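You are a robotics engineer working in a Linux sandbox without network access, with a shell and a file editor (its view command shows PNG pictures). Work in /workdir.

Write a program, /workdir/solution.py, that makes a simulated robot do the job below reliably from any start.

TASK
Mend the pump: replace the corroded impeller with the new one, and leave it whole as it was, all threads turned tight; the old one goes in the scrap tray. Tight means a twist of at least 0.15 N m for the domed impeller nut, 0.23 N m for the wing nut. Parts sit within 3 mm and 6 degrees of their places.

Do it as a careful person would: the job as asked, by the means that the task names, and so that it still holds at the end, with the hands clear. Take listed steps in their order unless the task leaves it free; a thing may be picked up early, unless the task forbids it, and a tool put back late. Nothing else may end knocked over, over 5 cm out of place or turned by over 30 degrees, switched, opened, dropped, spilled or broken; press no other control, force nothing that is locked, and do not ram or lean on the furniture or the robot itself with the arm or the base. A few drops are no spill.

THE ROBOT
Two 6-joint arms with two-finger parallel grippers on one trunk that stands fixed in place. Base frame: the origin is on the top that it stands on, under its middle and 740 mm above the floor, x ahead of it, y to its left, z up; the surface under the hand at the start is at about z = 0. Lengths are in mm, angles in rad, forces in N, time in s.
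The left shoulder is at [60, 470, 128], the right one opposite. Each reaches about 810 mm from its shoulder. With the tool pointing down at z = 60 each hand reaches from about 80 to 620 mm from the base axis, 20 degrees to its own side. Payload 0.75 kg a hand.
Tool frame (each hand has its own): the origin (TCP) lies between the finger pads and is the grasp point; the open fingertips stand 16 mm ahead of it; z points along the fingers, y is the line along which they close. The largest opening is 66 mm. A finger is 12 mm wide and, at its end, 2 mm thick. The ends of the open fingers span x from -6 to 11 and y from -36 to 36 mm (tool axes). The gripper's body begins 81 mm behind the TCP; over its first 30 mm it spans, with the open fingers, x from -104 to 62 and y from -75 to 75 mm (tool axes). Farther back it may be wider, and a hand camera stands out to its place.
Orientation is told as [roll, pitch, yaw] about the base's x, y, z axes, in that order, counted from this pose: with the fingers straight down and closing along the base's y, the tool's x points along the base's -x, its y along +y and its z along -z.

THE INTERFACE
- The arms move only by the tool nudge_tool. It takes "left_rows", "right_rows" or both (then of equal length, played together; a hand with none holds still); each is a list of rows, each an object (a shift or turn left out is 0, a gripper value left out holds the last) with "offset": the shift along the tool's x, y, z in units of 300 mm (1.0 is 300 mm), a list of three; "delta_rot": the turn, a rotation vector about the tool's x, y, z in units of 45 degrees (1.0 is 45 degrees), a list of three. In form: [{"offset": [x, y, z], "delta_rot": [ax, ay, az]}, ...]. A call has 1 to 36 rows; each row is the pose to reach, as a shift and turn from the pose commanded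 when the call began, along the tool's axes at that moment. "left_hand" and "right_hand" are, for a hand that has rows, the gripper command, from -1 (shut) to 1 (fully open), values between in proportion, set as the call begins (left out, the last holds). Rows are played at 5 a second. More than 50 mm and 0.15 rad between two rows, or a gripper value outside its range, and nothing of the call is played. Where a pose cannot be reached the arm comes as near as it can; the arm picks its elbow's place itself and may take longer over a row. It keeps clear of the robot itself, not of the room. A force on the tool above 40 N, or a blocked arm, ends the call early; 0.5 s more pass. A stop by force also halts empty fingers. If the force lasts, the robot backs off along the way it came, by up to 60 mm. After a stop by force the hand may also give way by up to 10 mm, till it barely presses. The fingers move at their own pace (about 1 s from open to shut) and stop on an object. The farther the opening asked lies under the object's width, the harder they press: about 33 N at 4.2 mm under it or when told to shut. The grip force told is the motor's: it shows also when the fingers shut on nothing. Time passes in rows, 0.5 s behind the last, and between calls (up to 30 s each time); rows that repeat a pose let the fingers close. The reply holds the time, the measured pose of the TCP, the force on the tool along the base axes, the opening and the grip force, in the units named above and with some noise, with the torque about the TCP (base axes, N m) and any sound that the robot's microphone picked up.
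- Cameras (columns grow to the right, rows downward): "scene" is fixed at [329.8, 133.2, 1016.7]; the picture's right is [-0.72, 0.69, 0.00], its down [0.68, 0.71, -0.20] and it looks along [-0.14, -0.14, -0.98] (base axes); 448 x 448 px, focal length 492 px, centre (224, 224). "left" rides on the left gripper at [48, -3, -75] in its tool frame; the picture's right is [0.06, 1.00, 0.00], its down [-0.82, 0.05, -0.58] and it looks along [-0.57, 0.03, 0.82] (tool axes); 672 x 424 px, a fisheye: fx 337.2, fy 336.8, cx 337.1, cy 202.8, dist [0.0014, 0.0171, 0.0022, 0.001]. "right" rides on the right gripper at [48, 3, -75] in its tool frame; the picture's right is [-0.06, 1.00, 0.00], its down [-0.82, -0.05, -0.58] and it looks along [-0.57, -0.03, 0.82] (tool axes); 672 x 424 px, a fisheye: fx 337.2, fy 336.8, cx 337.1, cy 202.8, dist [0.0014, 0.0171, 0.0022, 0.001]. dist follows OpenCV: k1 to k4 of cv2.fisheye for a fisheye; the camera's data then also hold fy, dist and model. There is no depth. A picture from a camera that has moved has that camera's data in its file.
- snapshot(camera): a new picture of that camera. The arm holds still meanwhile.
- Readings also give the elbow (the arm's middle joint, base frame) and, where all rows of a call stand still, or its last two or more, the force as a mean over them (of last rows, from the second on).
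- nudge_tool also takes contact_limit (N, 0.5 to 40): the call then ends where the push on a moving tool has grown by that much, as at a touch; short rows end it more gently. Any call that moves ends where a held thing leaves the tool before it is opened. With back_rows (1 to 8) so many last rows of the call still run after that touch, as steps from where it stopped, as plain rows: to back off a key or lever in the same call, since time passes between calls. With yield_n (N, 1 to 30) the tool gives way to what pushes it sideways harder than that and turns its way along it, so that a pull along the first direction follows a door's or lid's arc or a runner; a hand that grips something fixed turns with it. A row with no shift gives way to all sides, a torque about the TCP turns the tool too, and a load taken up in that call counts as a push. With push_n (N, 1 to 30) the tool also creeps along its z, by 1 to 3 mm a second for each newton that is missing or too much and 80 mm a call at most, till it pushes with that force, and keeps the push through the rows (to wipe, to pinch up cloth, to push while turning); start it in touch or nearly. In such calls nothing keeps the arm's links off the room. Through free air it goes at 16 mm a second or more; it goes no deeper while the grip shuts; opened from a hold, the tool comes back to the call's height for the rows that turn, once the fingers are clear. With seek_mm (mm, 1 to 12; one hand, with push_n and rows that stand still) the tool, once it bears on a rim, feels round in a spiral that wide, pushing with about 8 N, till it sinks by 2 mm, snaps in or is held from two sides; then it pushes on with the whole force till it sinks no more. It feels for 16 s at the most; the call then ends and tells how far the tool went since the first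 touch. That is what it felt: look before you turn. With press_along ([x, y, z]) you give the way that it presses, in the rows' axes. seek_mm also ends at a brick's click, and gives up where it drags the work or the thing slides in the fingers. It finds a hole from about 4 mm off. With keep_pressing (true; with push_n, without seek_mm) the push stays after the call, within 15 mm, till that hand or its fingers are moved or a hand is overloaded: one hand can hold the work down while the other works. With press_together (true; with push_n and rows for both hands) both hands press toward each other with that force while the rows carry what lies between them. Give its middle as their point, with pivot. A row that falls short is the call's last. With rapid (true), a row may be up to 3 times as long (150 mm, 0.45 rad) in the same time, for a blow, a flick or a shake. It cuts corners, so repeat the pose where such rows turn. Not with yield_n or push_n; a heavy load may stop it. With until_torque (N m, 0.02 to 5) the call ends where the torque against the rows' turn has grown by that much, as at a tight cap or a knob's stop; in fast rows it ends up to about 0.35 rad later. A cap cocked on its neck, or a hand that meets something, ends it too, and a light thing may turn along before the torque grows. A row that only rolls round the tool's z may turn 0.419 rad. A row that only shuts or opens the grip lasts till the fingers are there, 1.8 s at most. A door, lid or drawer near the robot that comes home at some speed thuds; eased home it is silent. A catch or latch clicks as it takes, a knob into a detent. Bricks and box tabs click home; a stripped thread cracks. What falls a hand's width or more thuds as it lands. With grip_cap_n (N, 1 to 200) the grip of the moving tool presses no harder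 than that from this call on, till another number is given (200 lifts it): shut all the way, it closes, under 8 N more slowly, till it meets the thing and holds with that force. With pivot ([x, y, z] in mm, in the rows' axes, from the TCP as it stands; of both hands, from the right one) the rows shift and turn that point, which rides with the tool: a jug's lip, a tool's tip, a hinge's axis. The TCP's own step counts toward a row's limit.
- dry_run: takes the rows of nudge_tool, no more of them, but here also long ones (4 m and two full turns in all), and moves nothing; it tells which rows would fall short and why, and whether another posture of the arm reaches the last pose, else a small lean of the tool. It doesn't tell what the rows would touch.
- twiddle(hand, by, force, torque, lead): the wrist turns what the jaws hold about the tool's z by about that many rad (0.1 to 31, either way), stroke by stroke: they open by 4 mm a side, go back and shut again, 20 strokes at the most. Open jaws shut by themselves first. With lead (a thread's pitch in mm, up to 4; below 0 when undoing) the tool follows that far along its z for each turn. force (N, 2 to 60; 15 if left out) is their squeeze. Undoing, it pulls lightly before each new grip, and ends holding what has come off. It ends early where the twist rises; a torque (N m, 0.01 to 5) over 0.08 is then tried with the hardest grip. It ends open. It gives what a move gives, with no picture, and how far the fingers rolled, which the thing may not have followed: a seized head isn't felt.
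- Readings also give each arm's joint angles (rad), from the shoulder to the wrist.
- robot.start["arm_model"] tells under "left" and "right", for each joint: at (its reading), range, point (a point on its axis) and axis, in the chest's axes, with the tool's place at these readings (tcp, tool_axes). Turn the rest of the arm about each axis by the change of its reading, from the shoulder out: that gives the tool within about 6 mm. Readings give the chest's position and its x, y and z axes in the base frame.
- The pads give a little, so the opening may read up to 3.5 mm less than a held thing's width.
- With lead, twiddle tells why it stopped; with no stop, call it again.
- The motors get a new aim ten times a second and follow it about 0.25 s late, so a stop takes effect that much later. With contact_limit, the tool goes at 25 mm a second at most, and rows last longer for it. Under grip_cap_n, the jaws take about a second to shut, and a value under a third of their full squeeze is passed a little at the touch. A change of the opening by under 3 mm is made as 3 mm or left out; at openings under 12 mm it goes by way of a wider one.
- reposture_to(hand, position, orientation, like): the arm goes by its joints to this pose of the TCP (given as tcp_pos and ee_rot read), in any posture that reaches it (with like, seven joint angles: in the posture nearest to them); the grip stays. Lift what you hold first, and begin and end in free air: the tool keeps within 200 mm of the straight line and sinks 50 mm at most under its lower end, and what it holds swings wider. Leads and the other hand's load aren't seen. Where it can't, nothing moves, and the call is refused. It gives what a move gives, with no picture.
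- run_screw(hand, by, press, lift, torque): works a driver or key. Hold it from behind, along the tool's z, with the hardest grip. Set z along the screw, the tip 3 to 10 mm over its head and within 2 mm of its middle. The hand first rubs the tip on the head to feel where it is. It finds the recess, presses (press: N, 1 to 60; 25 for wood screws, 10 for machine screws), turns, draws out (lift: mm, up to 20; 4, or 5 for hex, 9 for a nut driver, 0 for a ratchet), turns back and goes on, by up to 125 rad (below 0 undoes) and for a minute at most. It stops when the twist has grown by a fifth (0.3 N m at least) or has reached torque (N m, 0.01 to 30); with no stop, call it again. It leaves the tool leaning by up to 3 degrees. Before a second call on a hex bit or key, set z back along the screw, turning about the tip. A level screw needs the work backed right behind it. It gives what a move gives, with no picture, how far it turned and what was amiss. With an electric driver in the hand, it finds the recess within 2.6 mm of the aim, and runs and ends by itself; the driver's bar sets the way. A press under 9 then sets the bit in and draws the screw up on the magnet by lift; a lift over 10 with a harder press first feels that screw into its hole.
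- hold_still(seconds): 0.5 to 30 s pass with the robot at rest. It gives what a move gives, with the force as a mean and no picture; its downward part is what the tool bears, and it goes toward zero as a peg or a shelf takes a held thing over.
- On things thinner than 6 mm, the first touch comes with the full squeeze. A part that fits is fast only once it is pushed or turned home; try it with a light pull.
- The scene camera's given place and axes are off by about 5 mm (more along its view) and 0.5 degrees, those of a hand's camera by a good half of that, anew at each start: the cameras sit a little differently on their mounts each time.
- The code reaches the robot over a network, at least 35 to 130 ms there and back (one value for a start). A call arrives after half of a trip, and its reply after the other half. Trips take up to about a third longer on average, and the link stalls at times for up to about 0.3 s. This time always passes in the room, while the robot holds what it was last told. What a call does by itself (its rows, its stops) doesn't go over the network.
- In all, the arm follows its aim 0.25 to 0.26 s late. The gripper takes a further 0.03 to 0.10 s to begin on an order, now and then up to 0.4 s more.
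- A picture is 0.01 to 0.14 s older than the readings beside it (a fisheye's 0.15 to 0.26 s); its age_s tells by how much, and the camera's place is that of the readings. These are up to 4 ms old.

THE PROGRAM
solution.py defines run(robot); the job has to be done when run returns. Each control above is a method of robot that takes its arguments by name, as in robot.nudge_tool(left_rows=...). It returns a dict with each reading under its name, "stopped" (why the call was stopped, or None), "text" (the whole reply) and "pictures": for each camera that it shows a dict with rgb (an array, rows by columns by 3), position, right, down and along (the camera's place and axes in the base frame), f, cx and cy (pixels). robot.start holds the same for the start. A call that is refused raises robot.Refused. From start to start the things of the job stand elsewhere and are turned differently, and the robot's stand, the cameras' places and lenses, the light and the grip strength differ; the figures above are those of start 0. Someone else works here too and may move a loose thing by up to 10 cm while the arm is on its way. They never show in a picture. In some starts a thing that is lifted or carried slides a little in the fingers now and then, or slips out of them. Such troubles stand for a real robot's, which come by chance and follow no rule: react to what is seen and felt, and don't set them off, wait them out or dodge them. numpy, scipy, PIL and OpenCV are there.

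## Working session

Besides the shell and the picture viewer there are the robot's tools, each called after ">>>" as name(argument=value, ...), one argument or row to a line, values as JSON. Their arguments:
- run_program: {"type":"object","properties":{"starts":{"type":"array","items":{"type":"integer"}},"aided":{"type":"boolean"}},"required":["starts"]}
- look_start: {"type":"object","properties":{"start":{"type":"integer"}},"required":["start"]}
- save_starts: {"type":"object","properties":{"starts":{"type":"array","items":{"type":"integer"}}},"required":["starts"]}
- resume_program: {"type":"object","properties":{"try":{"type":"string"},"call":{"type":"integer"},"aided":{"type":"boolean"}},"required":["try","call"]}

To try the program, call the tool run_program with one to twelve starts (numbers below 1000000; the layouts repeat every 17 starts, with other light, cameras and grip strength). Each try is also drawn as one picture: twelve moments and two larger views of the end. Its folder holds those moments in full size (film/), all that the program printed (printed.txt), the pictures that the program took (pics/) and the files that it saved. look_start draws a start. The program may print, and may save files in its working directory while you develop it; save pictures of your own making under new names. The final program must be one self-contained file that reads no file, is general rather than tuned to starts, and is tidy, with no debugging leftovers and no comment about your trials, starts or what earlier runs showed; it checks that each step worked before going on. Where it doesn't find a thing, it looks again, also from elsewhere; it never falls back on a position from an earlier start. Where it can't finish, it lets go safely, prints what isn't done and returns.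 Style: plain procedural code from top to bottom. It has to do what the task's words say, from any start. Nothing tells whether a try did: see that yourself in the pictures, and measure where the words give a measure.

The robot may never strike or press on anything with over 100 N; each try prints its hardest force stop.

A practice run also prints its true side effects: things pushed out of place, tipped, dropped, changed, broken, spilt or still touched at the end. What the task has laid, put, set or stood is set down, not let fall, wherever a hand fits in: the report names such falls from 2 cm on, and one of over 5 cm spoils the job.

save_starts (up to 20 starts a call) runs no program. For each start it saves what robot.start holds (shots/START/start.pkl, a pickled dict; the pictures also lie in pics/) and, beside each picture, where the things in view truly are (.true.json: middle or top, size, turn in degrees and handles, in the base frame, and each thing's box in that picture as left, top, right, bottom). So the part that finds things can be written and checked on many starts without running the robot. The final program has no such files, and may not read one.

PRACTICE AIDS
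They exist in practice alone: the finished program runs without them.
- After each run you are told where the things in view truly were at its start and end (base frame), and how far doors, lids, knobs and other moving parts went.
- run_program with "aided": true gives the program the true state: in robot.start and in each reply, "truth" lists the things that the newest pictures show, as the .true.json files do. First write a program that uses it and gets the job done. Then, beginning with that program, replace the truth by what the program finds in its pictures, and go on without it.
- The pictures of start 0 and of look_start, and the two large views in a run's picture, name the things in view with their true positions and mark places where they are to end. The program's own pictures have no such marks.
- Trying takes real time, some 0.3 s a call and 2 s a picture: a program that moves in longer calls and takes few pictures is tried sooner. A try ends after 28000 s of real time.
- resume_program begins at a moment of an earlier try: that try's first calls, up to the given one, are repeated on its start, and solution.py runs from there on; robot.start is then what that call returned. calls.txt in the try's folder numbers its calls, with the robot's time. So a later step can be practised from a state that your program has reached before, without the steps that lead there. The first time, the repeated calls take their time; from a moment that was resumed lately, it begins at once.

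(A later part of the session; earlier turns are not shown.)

```bash
cd /workdir/dev; cat core.py
```

```text
"""Mend the pump: swap the corroded impeller for the new one and close the pump again."""
from itertools import groupby
from types import SimpleNamespace

import cv2
import numpy as np
from numpy.linalg import inv, norm
from scipy.ndimage import distance_transform_edt
from scipy.spatial import ConvexHull, cKDTree
from scipy.spatial.transform import Rotation

PI = np.pi
HANDS = ('left', 'right')
DOWN = np.diag([-1.0, 1.0, -1.0])
O = (0, 0)
JOINTS = [0, 1, 3, 4, 5, 6]
FRICTION = np.array([4.2, 8.0, 8.0, 3.0, 2.5, 4.0]) * 1e-3
S = SimpleNamespace()


class Failed(Exception):
    """A step that could not be done."""


class Mishap(Exception):
    """Something went wrong that another try may mend."""


# ---------------------------------------------------------------- poses

def rot(v):
    return cv2.Rodrigues(np.array(v, float))[0]


def rotvec(R):
    return Rotation.from_matrix(R).as_rotvec()


def frame(p=(0, 0, 0), R=np.eye(3)):
    T = np.eye(4)
    T[:3, :3], T[:3, 3] = R, p
    return T


def upright(p, yaw=0.0):
    return frame(p, rot([0, 0, yaw]))


def downward(p, yaw=0.0):
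    return frame(p, rot([0, 0, yaw]) @ DOWN)


def apply(T, P):
    return np.asarray(P, float) @ T[:3, :3].T + T[:3, 3]


def squared(M):
    u, _, v = np.linalg.svd(M)
    return u @ v


def twist(x, c=np.zeros(3)):
    """Shift x[:3] and turn x[3:] about the point c."""
    R = rot(x[3:])
    return frame(c - R @ c + x[:3], R)


def untwist(T, c=np.zeros(3)):
    return np.r_[apply(T, c) - c, rotvec(T[:3, :3])]


def gap(T, goal):
    """The shift and turn from T to the goal, in the base's axes."""
    return np.r_[goal[:3, 3] - T[:3, 3], rotvec(goal[:3, :3] @ T[:3, :3].T)]


def wrap(a, period=2 * PI):
    return (a + period / 2) % period - period / 2


def heading(T):
    """Yaw of a frame, upright or downward, taken from its y axis."""
    return np.arctan2(-T[0, 1], T[1, 1])


def lean(T):
    return np.arccos(np.clip(T[2, 2], -1, 1))


def raised(T, dz):
    return frame([0, 0, dz]) @ T


def backed(T, d):
    return T @ frame([0, 0, -d])


def at_height(T, z):
    return raised(T, z - T[2, 3])


def swung(T, yaw):
    """The pose turned about the vertical through its origin."""
    return frame(T[:3, 3], rot([0, 0, yaw]) @ T[:3, :3])


# ---------------------------------------------------------------- shapes
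# An outline is an array of points with their tangents; a solid is a set of bounding planes.

def arc(c, r, z, n, a0=0.0, a1=2 * PI):
    a = a0 + (a1 - a0) * (np.arange(n) + 0.5) / n
    return np.c_[c[0] + r * np.cos(a), c[1] + r * np.sin(a), np.full(n, z), -np.sin(a), np.cos(a), np.zeros(n)]


def line(a, b, n):
    a, b = np.array(a, float), np.array(b, float)
    return np.c_[a + np.outer((np.arange(n) + 0.5) / n, b - a), np.tile((b - a) / norm(b - a), (n, 1))]


def chain(points, n):
    return np.vstack([line(a, b, n) for a, b in zip(points, points[1:])])


def loop(xy, z, n):
    return np.vstack([line([*xy[i - 1], z], [*xy[i], z], n) for i in range(len(xy))])


def corners(x0, x1, y0, y1):
    return np.array([[x0, y0], [x1, y0], [x1, y1], [x0, y1]], float)


def lozenge(z, big=43.2, small=11.2):
    b = np.arccos((big - small) / STUD)
    c, s = np.cos(b), np.sin(b)
    half = np.vstack([arc((STUD, 0), small, z, 10, -b, b), line([STUD + small * c, small * s, z], [big * c, big * s, z], 20),
                      arc((0, 0), big, z, 22, b, PI - b), line([-big * c, big * s, z], [-STUD - small * c, small * s, z], 20)])
    return np.vstack([half, half * [-1, -1, 1, -1, -1, 1]])


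def solid(P, grow=-0.5):
    planes = np.unique(np.round(ConvexHull(np.array(P, float)).equations, 4), axis=0)
    planes[:, 3] -= grow
    return planes


def prism(xy, z0, z1, grow=-0.5):
    return solid([[p[0], p[1], z] for p in xy for z in (z0, z1)], grow)


def drum(c, r, z0, z1, grow=-0.5):
    return prism(arc(c, r, 0, 20), z0, z1, grow)


def moved_edges(T, M):
    return np.c_[apply(T, M[:, :3]), M[:, 3:] @ T[:3, :3].T]


def repeated(M, n):
    """An outline n times round the z axis."""
    return np.vstack([moved_edges(upright([0, 0, 0], 2 * PI * k / n), M) for k in range(n)])


def moved_solids(T, solids):
    back = inv(T)
    return [planes @ back for planes in solids]


def hidden(P, eye, solids):
    """Which of the points P a solid hides from the eye."""
    out = np.zeros(len(P), bool)
    for planes in solids:
        a, b = P @ planes[:, :3].T + planes[:, 3], eye @ planes[:, :3].T + planes[:, 3]
        t = a / np.where(a == b, 1e-9, a - b)
        enter = np.where((a > 0) & (b <= 0), t, 0).max(1)
        leave = np.where((a <= 0) & (b > 0), t, 1).min(1)
        out |= (enter < leave) & ~((a > 0) & (b > 0)).any(1)
    return out


def shape(edges, solids=(), posts=(), middle=(0, 0, 0), flutes=np.zeros((0, 6))):
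    """A thing's edges, what of it blocks the view, its round posts (x, y, radius, foot, top), and flutes of which only the direction shows."""
    return SimpleNamespace(edges=np.vstack(edges), solids=list(solids), posts=list(posts), middle=np.array(middle, float), flutes=flutes)


def joined(*placed):
    """Several shapes, each with its pose, as one."""
    return shape([moved_edges(T, s.edges) for s, T in placed],
                 [p for s, T in placed for p in moved_solids(T, s.solids)],
                 [(*apply(T, [x, y, 0])[:2], r, z0 + T[2, 3], z1 + T[2, 3]) for s, T in placed for x, y, r, z0, z1 in s.posts],
                 apply(placed[0][1], placed[0][0].middle))


def finger_edges(width):
    out = []
    for s in (-1, 1):
        y = s * width / 2
        out += [line([8.3, y, 16.3], [-1.25, y, 16.3], 14)[1:-1], line([-1.25, y, 16.3], [-19.67, y + s * 5.12, -35], 30),
                line([8.5, y + s * 2.03, 16.3], [15.77, y + s * 17.99, -20], 24)]
    return shape(out)


def finger_solids(width, grow=1.0):
    front = [(8.5, 0, 16.3), (-1.3, 0, 16.3), (8.5, 2, 16.3), (-1.3, 2, 16.3), (-24, 6, -47), (-24, 29, -47), (21, 29, -47), (21, 6, -47)]
    root = [(x, d, z) for x, z in ((-24, -47), (21, -47), (30, -55), (30, -81), (-24, -81)) for d in (6, 33)]
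    return [solid([(x, s * (width / 2 + d), z) for x, d, z in part], grow) for s in (-1, 1) for part in (front, root)]


# ---------------------------------------------------------------- pictures

def project(pic, P):
    """Pixels of points given in the camera's axes."""
    P = np.atleast_2d(P)
    if pic.dist is None:
        return P[:, :2] / np.maximum(P[:, 2:], 1e-3) * pic.f + pic.centre
    r = np.hypot(P[:, 0], P[:, 1]) + 1e-9
    a = np.arctan2(r, P[:, 2])
    return P[:, :2] * (a * np.polyval(pic.dist, a * a) / r)[:, None] * pic.f + pic.centre


def sight(pic, uv):
    """Unit rays of pixels, in the camera's axes."""
    m = (np.atleast_2d(uv) - pic.centre) / pic.f
    if pic.dist is None:
        return np.c_[m, np.ones(len(m))] / np.sqrt(1 + (m * m).sum(1))[:, None]
    a = r = norm(m, axis=1) + 1e-9
    for _ in range(8):
        a = r / np.polyval(pic.dist, a * a)
    return np.c_[m * (np.sin(a) / r)[:, None], np.cos(a)]


def on_level(pic, uv, z):
    """Where the rays of pixels meet the height z."""
    d = sight(pic, uv) @ pic.pose[:3, :3].T
    return pic.pose[:3, 3] + d * ((z - pic.pose[2, 3]) / np.minimum(d[:, 2], -1e-3))[:, None]


def in_picture(pic, uv, margin=3):
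    return ((uv > margin) & (uv < np.array(pic.rgb.shape[1::-1]) - 1 - margin)).all(1)


def picture(raw, hand=None):
    pic = SimpleNamespace(rgb=np.asarray(raw['rgb']), hand=hand, centre=np.array([raw['cx'], raw['cy']]),
                          blocks=[], grain=None, tints=None)
    pic.f = np.array([raw['f'], raw.get('fy', raw['f'])])
    pic.dist = np.r_[np.array(raw['dist'])[::-1], 1.0] if 'dist' in raw else None
    pic.pose = pic.told = frame(raw['position'], squared(np.array([raw['right'], raw['down'], raw['along']]).T))
    pic.tones = cv2.GaussianBlur(16 * np.sqrt(pic.rgb.astype(np.float32) + 4), (0, 0), 0.7)
    if hand:
        pic.q, pic.width = S.arms[hand].q, S.now[hand + '_width']
        place_camera(pic)
    return pic


def place_camera(pic):
    """Give a hand's picture its camera pose by the present calibration."""
    pic.pose = camera_pose(pic, S.x)
    pic.mount = mount(pic.hand, S.x)
    pic.tool = pic.pose @ inv(pic.mount)
    pic.blocks = moved_solids(inv(pic.mount), finger_solids(pic.width))


def snapshot(camera):
    raw = S.robot.snapshot(camera=camera)['pictures'][camera]
    return picture(raw, camera if camera in HANDS else None)


def outline(eye, thing):
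    """A thing's edges, with the flanks of its round posts as the eye sees them."""
    parts = [thing.edges]
    for x, y, r, z0, z1 in thing.posts:
        d = eye[:2] - [x, y]
        if norm(d) > 1.3 * r:
            for a in np.arctan2(d[1], d[0]) + np.array([-1, 1]) * np.arccos(r / norm(d)):
                p = [x + r * np.cos(a), y + r * np.sin(a)]
                parts.append(line([*p, z0], [*p, z1], 8))
    return np.vstack(parts)


def facing_flutes(eye, thing):
    P = thing.flutes[:, :3]
    return thing.flutes[((eye - P) * P)[:, :2].sum(1) > 0.7 * norm(eye - P, axis=1) * norm(P[:, :2], axis=1)]


def in_view(pic, T, thing, lines=outline):
    """The lines of a thing at T (in the camera's axes) that this picture can show."""
    eye = inv(T)[:3, 3]
    M = lines(eye, thing)
    if not len(M):
        return M
    uv, _, stretch = drawn(pic, T, M)
    M = M[in_picture(pic, uv) & (stretch * norm(M[:, :3] - eye, axis=1) > 0.25 * pic.f[0])]
    return M[~hidden(M[:, :3], eye, thing.solids + moved_solids(inv(T), pic.blocks))]


def drawn(pic, T, M):
    """Pixels, normals and pixels per millimetre of an outline."""
    P = apply(T, M[:, :3])
    uv = project(pic, P)
    t = (project(pic, P + 0.1 * M[:, 3:] @ T[:3, :3].T) - uv) * 10
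    stretch = norm(t, axis=1) + 1e-9
    return uv, np.c_[-t[:, 1], t[:, 0]] / stretch[:, None], stretch


def grain(pic):
    """The direction of the picture's edges at each pixel, as a vector at twice their angle."""
    if pic.grain is None:
        gx, gy = (cv2.Sobel(pic.tones, cv2.CV_32F, *d) / 8 for d in ((1, 0), (0, 1)))
        a, b, c = (gx * gx).sum(2), (gx * gy).sum(2), (gy * gy).sum(2)
        pic.grain = cv2.GaussianBlur(np.dstack([a - c, 2 * b]) / (a + c + 30)[..., None], (0, 0), 1.2)
    return pic.grain


def strokes(pic, T, M):
    """The pixels of some lines, each with the grain that it should have."""
    uv, n, _ = drawn(pic, T, M)
    return zip(np.round(uv).astype(int), np.float32([n[:, 0] ** 2 - n[:, 1] ** 2, 2 * n[:, 0] * n[:, 1]]).T)


def nearest_edges(pic, uv, n, sigma):
    """Distance along each normal to the likeliest edge, and a weight for it."""
    reach = int(2.5 * sigma + 2)
    s = np.arange(-reach, reach + 0.1, 0.5)
    cut = 0
    for side in (-1.5, 0, 1.5):
        q = (uv[:, None] + s[None, :, None] * n[:, None] + side * (n[:, ::-1] * [1, -1])[:, None]).astype(np.float32)
        cut = cut + cv2.remap(pic.tones, q[..., 0], q[..., 1], cv2.INTER_LINEAR, borderMode=cv2.BORDER_REPLICATE) / 3
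    s, m = s[2:-2], norm(cut[:, 4:] - cut[:, :-4], axis=2) / 2
    mid = m[:, 1:-1]
    merit = np.where((mid >= m[:, :-2]) & (mid > m[:, 2:]) & (mid > 2.5), np.sqrt(mid) * np.exp(-0.5 * (s[1:-1] / sigma) ** 2), 0)
    i, j = np.arange(len(uv)), merit.argmax(1) + 1
    a, b, c = m[i, j - 1], m[i, j], m[i, j + 1]
    weight = np.where(merit.max(1) > 0, np.minimum(b / 12, 1), 0)
    return np.where(weight > 0, s[j] + 0.25 * (a - c) / np.minimum(a - 2 * b + c, -1e-6), 0), weight


def refine(pic, T, thing, spread, sigmas=(3, 2, 1.5, 1, 1, 1), about=None):
    """Fit the pose T (in the camera's axes) of a thing to the picture's edges; spread is its doubt about the pose `about`."""
    c = thing.middle
    prior = inv(np.diag(np.square(spread)) if np.ndim(spread) == 1 else spread)
    back = inv(T if about is None else about)
    steps = np.diag([1e-2] * 3 + [1e-4] * 3)
    for sigma in sigmas:
        M = in_view(pic, T, thing)
        if len(M) < 12:
            return SimpleNamespace(T=T, score=0.0, count=0, merit=0.0)
        uv, n, _ = drawn(pic, T, M)
        off, weight = nearest_edges(pic, uv, n, sigma)
        J = np.array([((project(pic, apply(T @ twist(e, c), M[:, :3])) - uv) * n).sum(1) / e.sum() for e in steps]).T
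        x0, x = untwist(back @ T, c), np.zeros(6)
        for _ in range(5):
            w = 0.5 * weight / (1 + ((off - J @ x) / (0.5 * sigma)) ** 2) / sigma ** 2
            info = J.T @ (J * w[:, None])
            x = np.linalg.solve(info + prior, J.T @ (w * off) - prior @ x0)
        T = T @ twist(x, c)
    distinct = np.unique(np.round(uv * norm(apply(T, c)) / pic.f[0]), axis=0, return_index=True)[1]
    match = (np.sqrt(weight) * np.exp(-0.5 * ((off - J @ x) / 0.7) ** 2))[distinct].sum()
    match += 0.6 * sum(grain(pic)[v, u] @ way for (u, v), way in strokes(pic, T, in_view(pic, T, thing, facing_flutes)))
    return SimpleNamespace(T=T, score=match / len(distinct), count=len(M), merit=match - 0.25 * len(distinct), info=info, edges=M)


def best_shifts(pic, T, thing, reach, keep=1):
    """Slide a thing's outline over the picture: the best matches, each as (merit, pose)."""
    M = np.vstack([in_view(pic, T, thing), in_view(pic, T, thing, facing_flutes)])
    if len(M) < 12:
        return []
    some, size = M[::1 + len(M) // 200], 2 * reach + 1
    padded = cv2.copyMakeBorder(grain(pic), reach, reach, reach, reach, cv2.BORDER_CONSTANT)
    merit = sum(padded[v:v + size, u:u + size] @ way for (u, v), way in strokes(pic, T, some)) / len(some)
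    out, middle = [], apply(T, thing.middle)
    for _ in range(keep):
        v, u = np.unravel_index(merit.argmax(), merit.shape)
        ray = sight(pic, project(pic, middle) + [u - reach, v - reach])[0]
        out.append((merit[v, u] * np.sqrt(len(M)), frame(ray * norm(middle) - middle) @ T))
        merit[max(v - 4, 0):v + 5, max(u - 4, 0):u + 5] = -1
    return out


def search(pic, guesses, thing, reach, spread, tries=4):
    """The best fit of a thing near any of the guessed poses (in the camera's axes)."""
    found = sorted((m for T in guesses for m in best_shifts(pic, T, thing, reach, 2)), key=lambda m: -m[0])
    fits = [refine(pic, T, thing, spread, (4, 3, 2, 1.5, 1, 1, 1)) for _, T in found[:tries]]
    return max(fits, key=lambda f: f.merit, default=SimpleNamespace(T=guesses[0], score=0.0, count=0, merit=0.0))


# ---------------------------------------------------------------- the arms
# S.x holds, for each arm, six joint offsets, two sags and six errors of the camera's mount; then the pump's x, y and yaw.

def forward(hand, q):
    """The tool's pose at these joint angles, and its Jacobian."""
    arm = S.arms[hand]
    T, axes = S.chest, []
    for axis, point, turn in zip(arm.axes, arm.points, q - arm.at):
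        axes.append((T[:3, :3] @ axis, apply(T, point)))
        T = T @ twist(np.r_[0, 0, 0, axis * turn], point)
    T = T @ arm.tool
    a, p = np.array(axes).transpose(1, 0, 2)
    return T, np.hstack([np.cross(a, T[:3, 3] - p), a]).T


def read_joints(hand):
    """Joint angles from the pose reading, which is finer than the joints' own."""
    goal = read_pose(hand)
    q = np.array(S.now[hand + '_joint angles'])[JOINTS]
    weights = np.array([1, 1, 1, 100, 100, 100])
    for _ in range(3):
        T, J = forward(hand, q)
        J = J * weights[:, None]
        q = q + np.linalg.solve(J.T @ J + 100 * np.eye(6), J.T @ (gap(T, goal) * weights))
    return q


def read_pose(hand):
    return frame(S.now[hand + '_tcp_pos'], Rotation.from_euler('xyz', S.now[hand + '_ee_rot']).as_matrix() @ DOWN)


def true_pose(hand, q, x):
    """The tool's pose and Jacobian at these readings, with the joints' offsets and sag."""
    own = x[14 * HANDS.index(hand):]
    q = q + own[:6]
    lever = forward(hand, q)[1][2, 1:3] / 400
    return forward(hand, q + np.r_[0, own[6:8] * lever, 0, 0, 0])


def mount(hand, x):
    return twist(x[14 * HANDS.index(hand) + 8:][:6], S.arms[hand].mount[:3, 3]) @ S.arms[hand].mount


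def camera_pose(pic, x):
    read = pic.told @ inv(S.arms[pic.hand].mount)
    return true_pose(pic.hand, pic.q, x)[0] @ inv(forward(pic.hand, pic.q)[0]) @ read @ mount(pic.hand, x)


def tool(hand):
    return true_pose(hand, S.arms[hand].q, S.x)[0]


def pump_pose(x=None):
    x = S.x if x is None else x
    return upright([x[28], x[29], 0], x[30])


def foresee(expect, c):
    """How the pose expect(x) changes with the calibration, as twists about c."""
    T = expect(S.x)
    back = inv(T)
    steps = np.diag(np.where(np.diag(S.P) > 0.1, 1e-2, 1e-4))
    return T, np.array([untwist(back @ expect(S.x + e), c) / e.sum() for e in steps]).T


def learn(expect, fit, c, slack):
    """Take a fitted pose into the calibration (an iterated Kalman step)."""
    noise = inv(fit.info + np.diag([1e-3] * 3 + [1.0] * 3)) + np.diag(np.square(slack))
    before = S.x
    for _ in range(2):
        T, H = foresee(expect, c)
        gain = S.P @ H.T @ inv(H @ S.P @ H.T + noise)
        S.x = before + gain @ (untwist(inv(T) @ fit.T, c) + H @ (S.x - before))
    S.P = S.P - gain @ H @ S.P


def solve_arm(hand, goal, q):
    """The readings at which the tool truly stands at the goal, going on from q; None if that leads too near a joint's limit."""
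    low, high = S.arms[hand].limits.T
    low, high = np.minimum(low + [0.04, 0.04, 0.17, 0.04, 0.04, 0.04], q - 0.001), np.maximum(high - 0.04, q + 0.001)
    for _ in range(25):
        T, J = true_pose(hand, q, S.x)
        miss = gap(T, goal)
        if norm(miss[:3]) < 0.02 and norm(miss[3:]) < 1e-4:
            return q if ((q > low) & (q < high)).all() else None
        step = np.linalg.lstsq(J, miss, rcond=None)[0]
        q = q + step * min(1, 0.4 / np.abs(step).max())
    return None


def call(control, **arguments):
    reply = getattr(S.robot, control)(**arguments)
    S.now.update(reply)
    for hand in HANDS:
        S.arms[hand].q = read_joints(hand)
    return reply


def as_row(T):
    return {'offset': (T[:3, 3] / 300).tolist(), 'delta_rot': (rotvec(T[:3, :3]) / (PI / 4)).tolist()}


def nudge(hand, rows, aim, opening=None, **options):
    """Play rows that end at the joint angles `aim`, and check that the hand got through and still has its load."""
    if opening is not None:
        options[hand + '_hand'] = float(np.clip(opening / 33 - 1, -1, 1))
    reply = call('nudge_tool', **{hand + '_rows': rows}, **options)
    S.arms[hand].aim = aim
    stopped = reply['stopped'] or next((key for key in reply if 'out of reach' in key), None)
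    if stopped:
        lose_aim(hand)
    check_load(hand)
    if stopped:
        raise Mishap(stopped)
    return reply


def send(hand, aims, **options):
    """Command these joint angles in turn, with rows put in where a step would be too long."""
    arm = S.arms[hand]
    steps = [arm.aim]
    for aim in aims:
        step = gap(forward(hand, steps[-1])[0], forward(hand, aim)[0])
        steps += list(np.linspace(steps[-1], aim, int(max(norm(step[:3]) / 45, norm(step[3:]) / 0.14)) + 2)[1:])
    for i in range(1, len(steps), 36):
        back, some = inv(forward(hand, arm.aim)[0]), steps[i:i + 36]
        reply = nudge(hand, [as_row(back @ forward(hand, aim)[0]) for aim in some], some[-1], **options)
    return reply


def play(hand, path, free=True, **options):
    """Lead the joints through a path, each commanded ahead by its droop and friction, and learn these from where they end."""
    arm = S.arms[hand]
    start, last, aims, side = arm.q, arm.q, [arm.aim], np.zeros(6)
    for point in path:
        going = np.abs(point - last) > 0.0007
        side, last = np.where(going, np.sign(point - last), side), np.where(going, point, last)
        aims.append(np.where(going, point + arm.lead[:, 0] + side * arm.lead[:, 1], aims[-1]))
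    reply = send(hand, aims[1:], **options)
    if free and norm(forward(hand, arm.q)[1][:3] @ (arm.aim - arm.q - arm.lead[:, 0])) > 25:
        if norm(reply[hand + '_wrist_force']) < 10:
            aim_anew(hand)
        raise Mishap(f'the {hand} hand does not get where it is sent')
    arm.doubt[:, 0, 0] += 3e-4 ** 2 + (0.008 * np.abs(arm.q - start)[:5].max()) ** 2
    for j in np.flatnonzero(side) if free else []:
        H = np.array([1, side[j]])
        gain = arm.doubt[j] @ H / (H @ arm.doubt[j] @ H + 1.3e-3 ** 2)
        arm.lead[j] += gain * (arm.aim[j] - arm.q[j] - H @ arm.lead[j])
        arm.doubt[j] -= np.outer(gain, H @ arm.doubt[j])
    arm.lead[:, 1] = np.clip(arm.lead[:, 1], 0.3 * FRICTION, 1.8 * FRICTION)
    return reply


def relax(hand, rows=1, **options):
    """Command the pose that the hand has, so that it presses on nothing."""
    arm = S.arms[hand]
    return send(hand, [arm.q + arm.lead[:, 0]] * rows, **options)


def lose_aim(hand):
    """After a stop the commanded pose is known only roughly."""
    arm = S.arms[hand]
    arm.aim = arm.q + arm.lead[:, 0]
    arm.doubt[:, 0, 0] += 0.01 ** 2


def aim_anew(hand):
    """Command the present pose outright, so that the commanded pose is known again."""
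    arm, aim = S.arms[hand], S.arms[hand].q
    call('reposture_to', hand=hand, position=S.now[hand + '_tcp_pos'], orientation=S.now[hand + '_ee_rot'], like=S.now[hand + '_joint angles'])
    arm.lead[:, 0] = aim - arm.q
    lose_aim(hand)


def route(hand, goal, step, start=None, q=None):
    """Joint angles along the straight way to the goal, rolling whichever way the wrist allows; None if there is none."""
    start = tool(hand) if start is None else start
    q = S.arms[hand].q if q is None else q
    D = start[:3, :3].T @ goal[:3, :3]
    roll = np.arctan2(D[1, 0] - D[0, 1], D[0, 0] + D[1, 1])
    tip = rotvec(D @ rot([0, 0, -roll]))
    shift = goal[:3, 3] - start[:3, 3]
    for roll in (roll, roll - np.copysign(2 * PI, roll)):
        n = int(max(norm(shift) / step, np.hypot(norm(tip), roll) / 0.11)) + 1
        path = [q]
        for s in np.arange(1, n + 1) / n:
            between = frame(start[:3, 3] + s * shift, start[:3, :3] @ rot(s * tip) @ rot([0, 0, s * roll]))
            path.append(solve_arm(hand, between, path[-1]))
            if path[-1] is None:
                break
        else:
            return path[1:]
    return None


def move(hand, goal, step=30.0, **options):
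    """Go straight to the goal."""
    path = route(hand, goal, step)
    if path is None:
        raise Mishap(f'the {hand} arm cannot reach {goal[:3, 3].round()}')
    return play(hand, path + path[-1:] * (2 if len(path) > 1 else 1), **options)


def trim(hand, goal, deep, point=(0, 0, 15)):
    """Correct until a point of the tool is over its goal, and within `deep` of its height. The fine part falls to few joints, as each one sticks."""
    arm = S.arms[hand]
    for slack in (0, 0, 0.1, 0.2, 0.4, 0.6, 0.8):
        T, J = true_pose(hand, arm.q, S.x)
        miss, low = apply(goal, point) - apply(T, point), deep + 1.5 * slack
        if norm(S.now[hand + '_wrist_force']) > 16:
            return
        if norm(miss[:2]) > 3.5 or abs(miss[2]) > 5 or norm(gap(T, goal)[3:]) > 0.03:
            move(hand, goal, 8)
        elif norm(miss[:2]) > 0.6 + slack or abs(miss[2]) > low:
            joints = [3, 4, 1][:2 + int(abs(miss[2]) > low)]
            swing = (J[:3] + np.cross(J[3:].T, T[:3, :3] @ point).T)[:len(joints), joints]
            step = np.zeros(6)
            step[joints] = np.linalg.solve(swing.T @ swing + 100 * np.eye(len(joints)), swing.T @ miss[:len(joints)])
            play(hand, [arm.q + 0.8 * step] * 2)
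        else:
            return


def spin(hand):
    """Which way the last joint turns when the tool rolls forward."""
    T, J = forward(hand, S.arms[hand].q)
    return np.sign(J[3:, 5] @ T[:3, 2])


def roll(hand, angle, pitch=0.0, step=0.39, wait=0, **options):
    """Roll the tool about its z, following a thread of this pitch; a positive angle screws in."""
    arm = S.arms[hand]
    n = int(abs(angle) / step) + 1
    lead = pitch / (2 * PI)
    rows = [{'offset': [0, 0, a * lead / 300], 'delta_rot': [0, 0, a * 4 / PI]} for a in np.arange(1, n + 1) * angle / n]
    goal = forward(hand, arm.aim)[0] @ upright([0, 0, angle * lead], angle)
    aim = arm.aim + [0, 0, 0, 0, 0, spin(hand) * angle]
    for _ in range(2):
        T, J = forward(hand, aim)
        aim = aim + np.linalg.solve(J, gap(T, goal))
    return nudge(hand, [{}] * wait + rows, aim, **options)


def wake(robot):
    S.robot, S.now, S.arms = robot, dict(robot.start), {}
    S.chest = frame(np.round(S.now['chest position']), squared(np.array(S.now['chest axes']).T))
    for hand in HANDS:
        model = S.now['arm_model'][hand]
        axes, points, at, limits = (np.array(model[k], float)[JOINTS] for k in ('axis', 'point', 'at', 'range'))
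        S.arms[hand] = SimpleNamespace(axes=axes / norm(axes, axis=1)[:, None], points=points, at=at, limits=limits,
                                       q=at, aim=at, lead=np.c_[np.zeros(6), FRICTION],
                                       doubt=np.array([np.diag([0.01, 0.3 * f]) ** 2 for f in FRICTION]),
                                       tool=frame(model['tcp'], squared(np.array(model['tool_axes']).T)),
                                       mount=inv(read_pose(hand)) @ picture(S.now['pictures'][hand]).told)
        S.arms[hand].q = S.arms[hand].aim = read_joints(hand)
    S.x, S.dice = np.zeros(31), np.random.default_rng(0)
    S.P = np.diag(np.square(2 * [0.015, 0.015, 0.02, 0.05, 0.05, 0.06, 0.01, 0.01, 2.5, 2.5, 2.5, 0.005, 0.005, 0.005] + [30, 30, 0.2]))
    S.calibrated = {hand: calibrate_mount(picture(S.now['pictures'][hand], hand)) for hand in HANDS}


def calibrate_mount(pic):
    """Find how the camera sits on the hand from the outline of the open fingers."""
    fingers = finger_edges(pic.width)
    pic.blocks = []
    fit = search(pic, [frame([0, 0, dz]) @ inv(pic.mount) for dz in (-4, 0, 4)], fingers, 22, [3, 3, 3, 0.006, 0.006, 0.006])
    if fit.score > 0.6:
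        learn(lambda x: inv(mount(pic.hand, x)), fit, fingers.middle, [0.1, 0.1, 0.1, 0.002, 0.002, 0.002])
    return fit.score > 0.6


# ---------------------------------------------------------------- the parts
# The pump's frame: origin on the bench under the shaft, x along the studs, y toward the outlet.

STUD = 58.0
BOLTS = [(a * 55, b * 50.2) for a in (-1, 1) for b in (-1, 1)]
MOTOR = shape([loop(corners(-66.5, 66.5, -61.7, 61.7), z, 24) for z in (0, 6)] + [lozenge(85)[::2]]
              + [loop(arc(c, 6.8, 0, 6, -PI / 6, 11 * PI / 6)[:, :2], 12.2, 2) for c in BOLTS],
              [prism(corners(-66.5, 66.5, -61.7, 61.7), -5, 6, -0.3), drum(O, 44, 6, 85), prism(lozenge(0)[::4], 85, 96),
               prism(corners(-19, 19, -61, -40), 28, 72)], middle=(0, 0, 125))
CASING = shape([lozenge(28.7), arc(O, 17.6, 56.5, 50), arc(O, 13.9, 56.5, 44), loop(corners(-3.1, 3.1, -43.6, -30), 29.8, 4)],
               [prism(lozenge(0)[::4], 0, 6), prism(lozenge(0)[::4], 25.5, 28.7), drum(O, 42, 0, 28.7), drum(O, 17.6, 28, 56.5),
                prism(corners(-10, 10, 40, 66), 5, 25), drum((STUD, 0), 9, 0, 31), drum((-STUD, 0), 9, 0, 31)],
               [(0, 0, 17.6, 31, 55)], (0, 0, 40))
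WING_HUB = shape([arc(O, 8.4, 10.0, 24)], [drum(O, 8.5, 0, 10), prism(corners(-17, 17, -2, 2), 4, 22)], middle=(0, 0, 10))
STUDS = [(STUD, 0), (-STUD, 0)]
FLANGE = shape([lozenge(96, 41.6, 10.8), arc(O, 41.3, 96, 80), arc(O, 35.45, 97.6, 80)] + [arc(c, 2.9, 138.1, 12) for c in STUDS],
               [drum(c, 4, 96, 137.3, -0.3) for c in STUDS], [(*c, 4, 98, 137) for c in STUDS])
SHAFT = shape([arc(O, 13.6, 107.2, 30), arc(O, 6.1, 125.7, 20), arc(O, 2.9, 137.5, 12)],
              [drum(O, 6.1, 96, 125.7, -0.3), drum(O, 4, 96, 136.7, -0.3)], [(0, 0, 6.1, 108, 124.7), (0, 0, 4, 127.7, 136.5)])
EAR = [(5.8, 10.0), (12.3, 21.9), (16.8, 20.7), (16.7, 12.3), (10.9, 4.2)]
WING_NUT = shape([arc(O, r, z, n) for r, n in ((8.3, 40), (4.2, 24)) for z in (0, 10)]
                 + [repeated(chain([(x, y, z) for x, z in EAR], 7), 2) for y in (-1.65, 1.65)]
                 + [repeated(line((x, -1.65, z), (x, 1.65, z), 3), 2) for x, z in EAR[1:4]],
                 [drum(O, 8.3, 0, 10, -0.3)] + [solid([(s * x, y, z) for x, z in EAR for y in (-1.65, 1.65)], -0.3) for s in (-1, 1)],
                 [(0, 0, 8.3, 0, 10)], (0, 0, 10))
DOMED_NUT = shape([arc(O, 10.0, 0, 40), arc(O, 4.2, 0, 44), arc(O, 10.1, 12.8, 40), arc(O, 8.6, 16.6, 40), arc(O, 8, 19, 4)],
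                  [drum(O, 10.1, 0, 12.8, -0.3), drum(O, 8.6, 12, 16.6, -0.3)], [(0, 0, 10.1, 0, 12.8)], (0, 0, 10),
                  repeated(line((10.1, 0, 1.5), (10.1, 0, 12.5), 6), 36))
VANE = np.array([(12.0, 0.25, 10.3), (16.55, 4.35, 10.3), (19.45, 11.85, 10.3), (18.05, 19.6, 10.3)])
KEYWAY = shape([chain([(x, y, 20.3) for x, y in ((6, 3), (8.4, 3), (8.4, 0), (8.4, -3), (6, -3))], 5)], middle=(0, 0, 20))
BORE = np.vstack([KEYWAY.edges, arc(O, 6.7, 20.3, 24, 0.46, 2 * PI - 0.46)])
IMPELLER = shape([arc(O, 27.55, 3, 70), arc(O, 27.55, 0, 70), arc(O, 11.2, 20.3, 44), BORE, BORE * [1, 1, 0, 1, 1, 1]]
                 + [repeated(chain(VANE, 4) + s * np.pad(np.cross(chain(VANE, 4)[:, 3:], [0, 0, 1.2]), ((0, 0), (0, 3))), 6) for s in (-1, 1)],
                 [drum(O, 11.2, 0, 20.3, -0.3), drum(O, 27.55, 0, 3, -0.3)], [(0, 0, 11.2, 10, 20)], (0, 0, 10))
```

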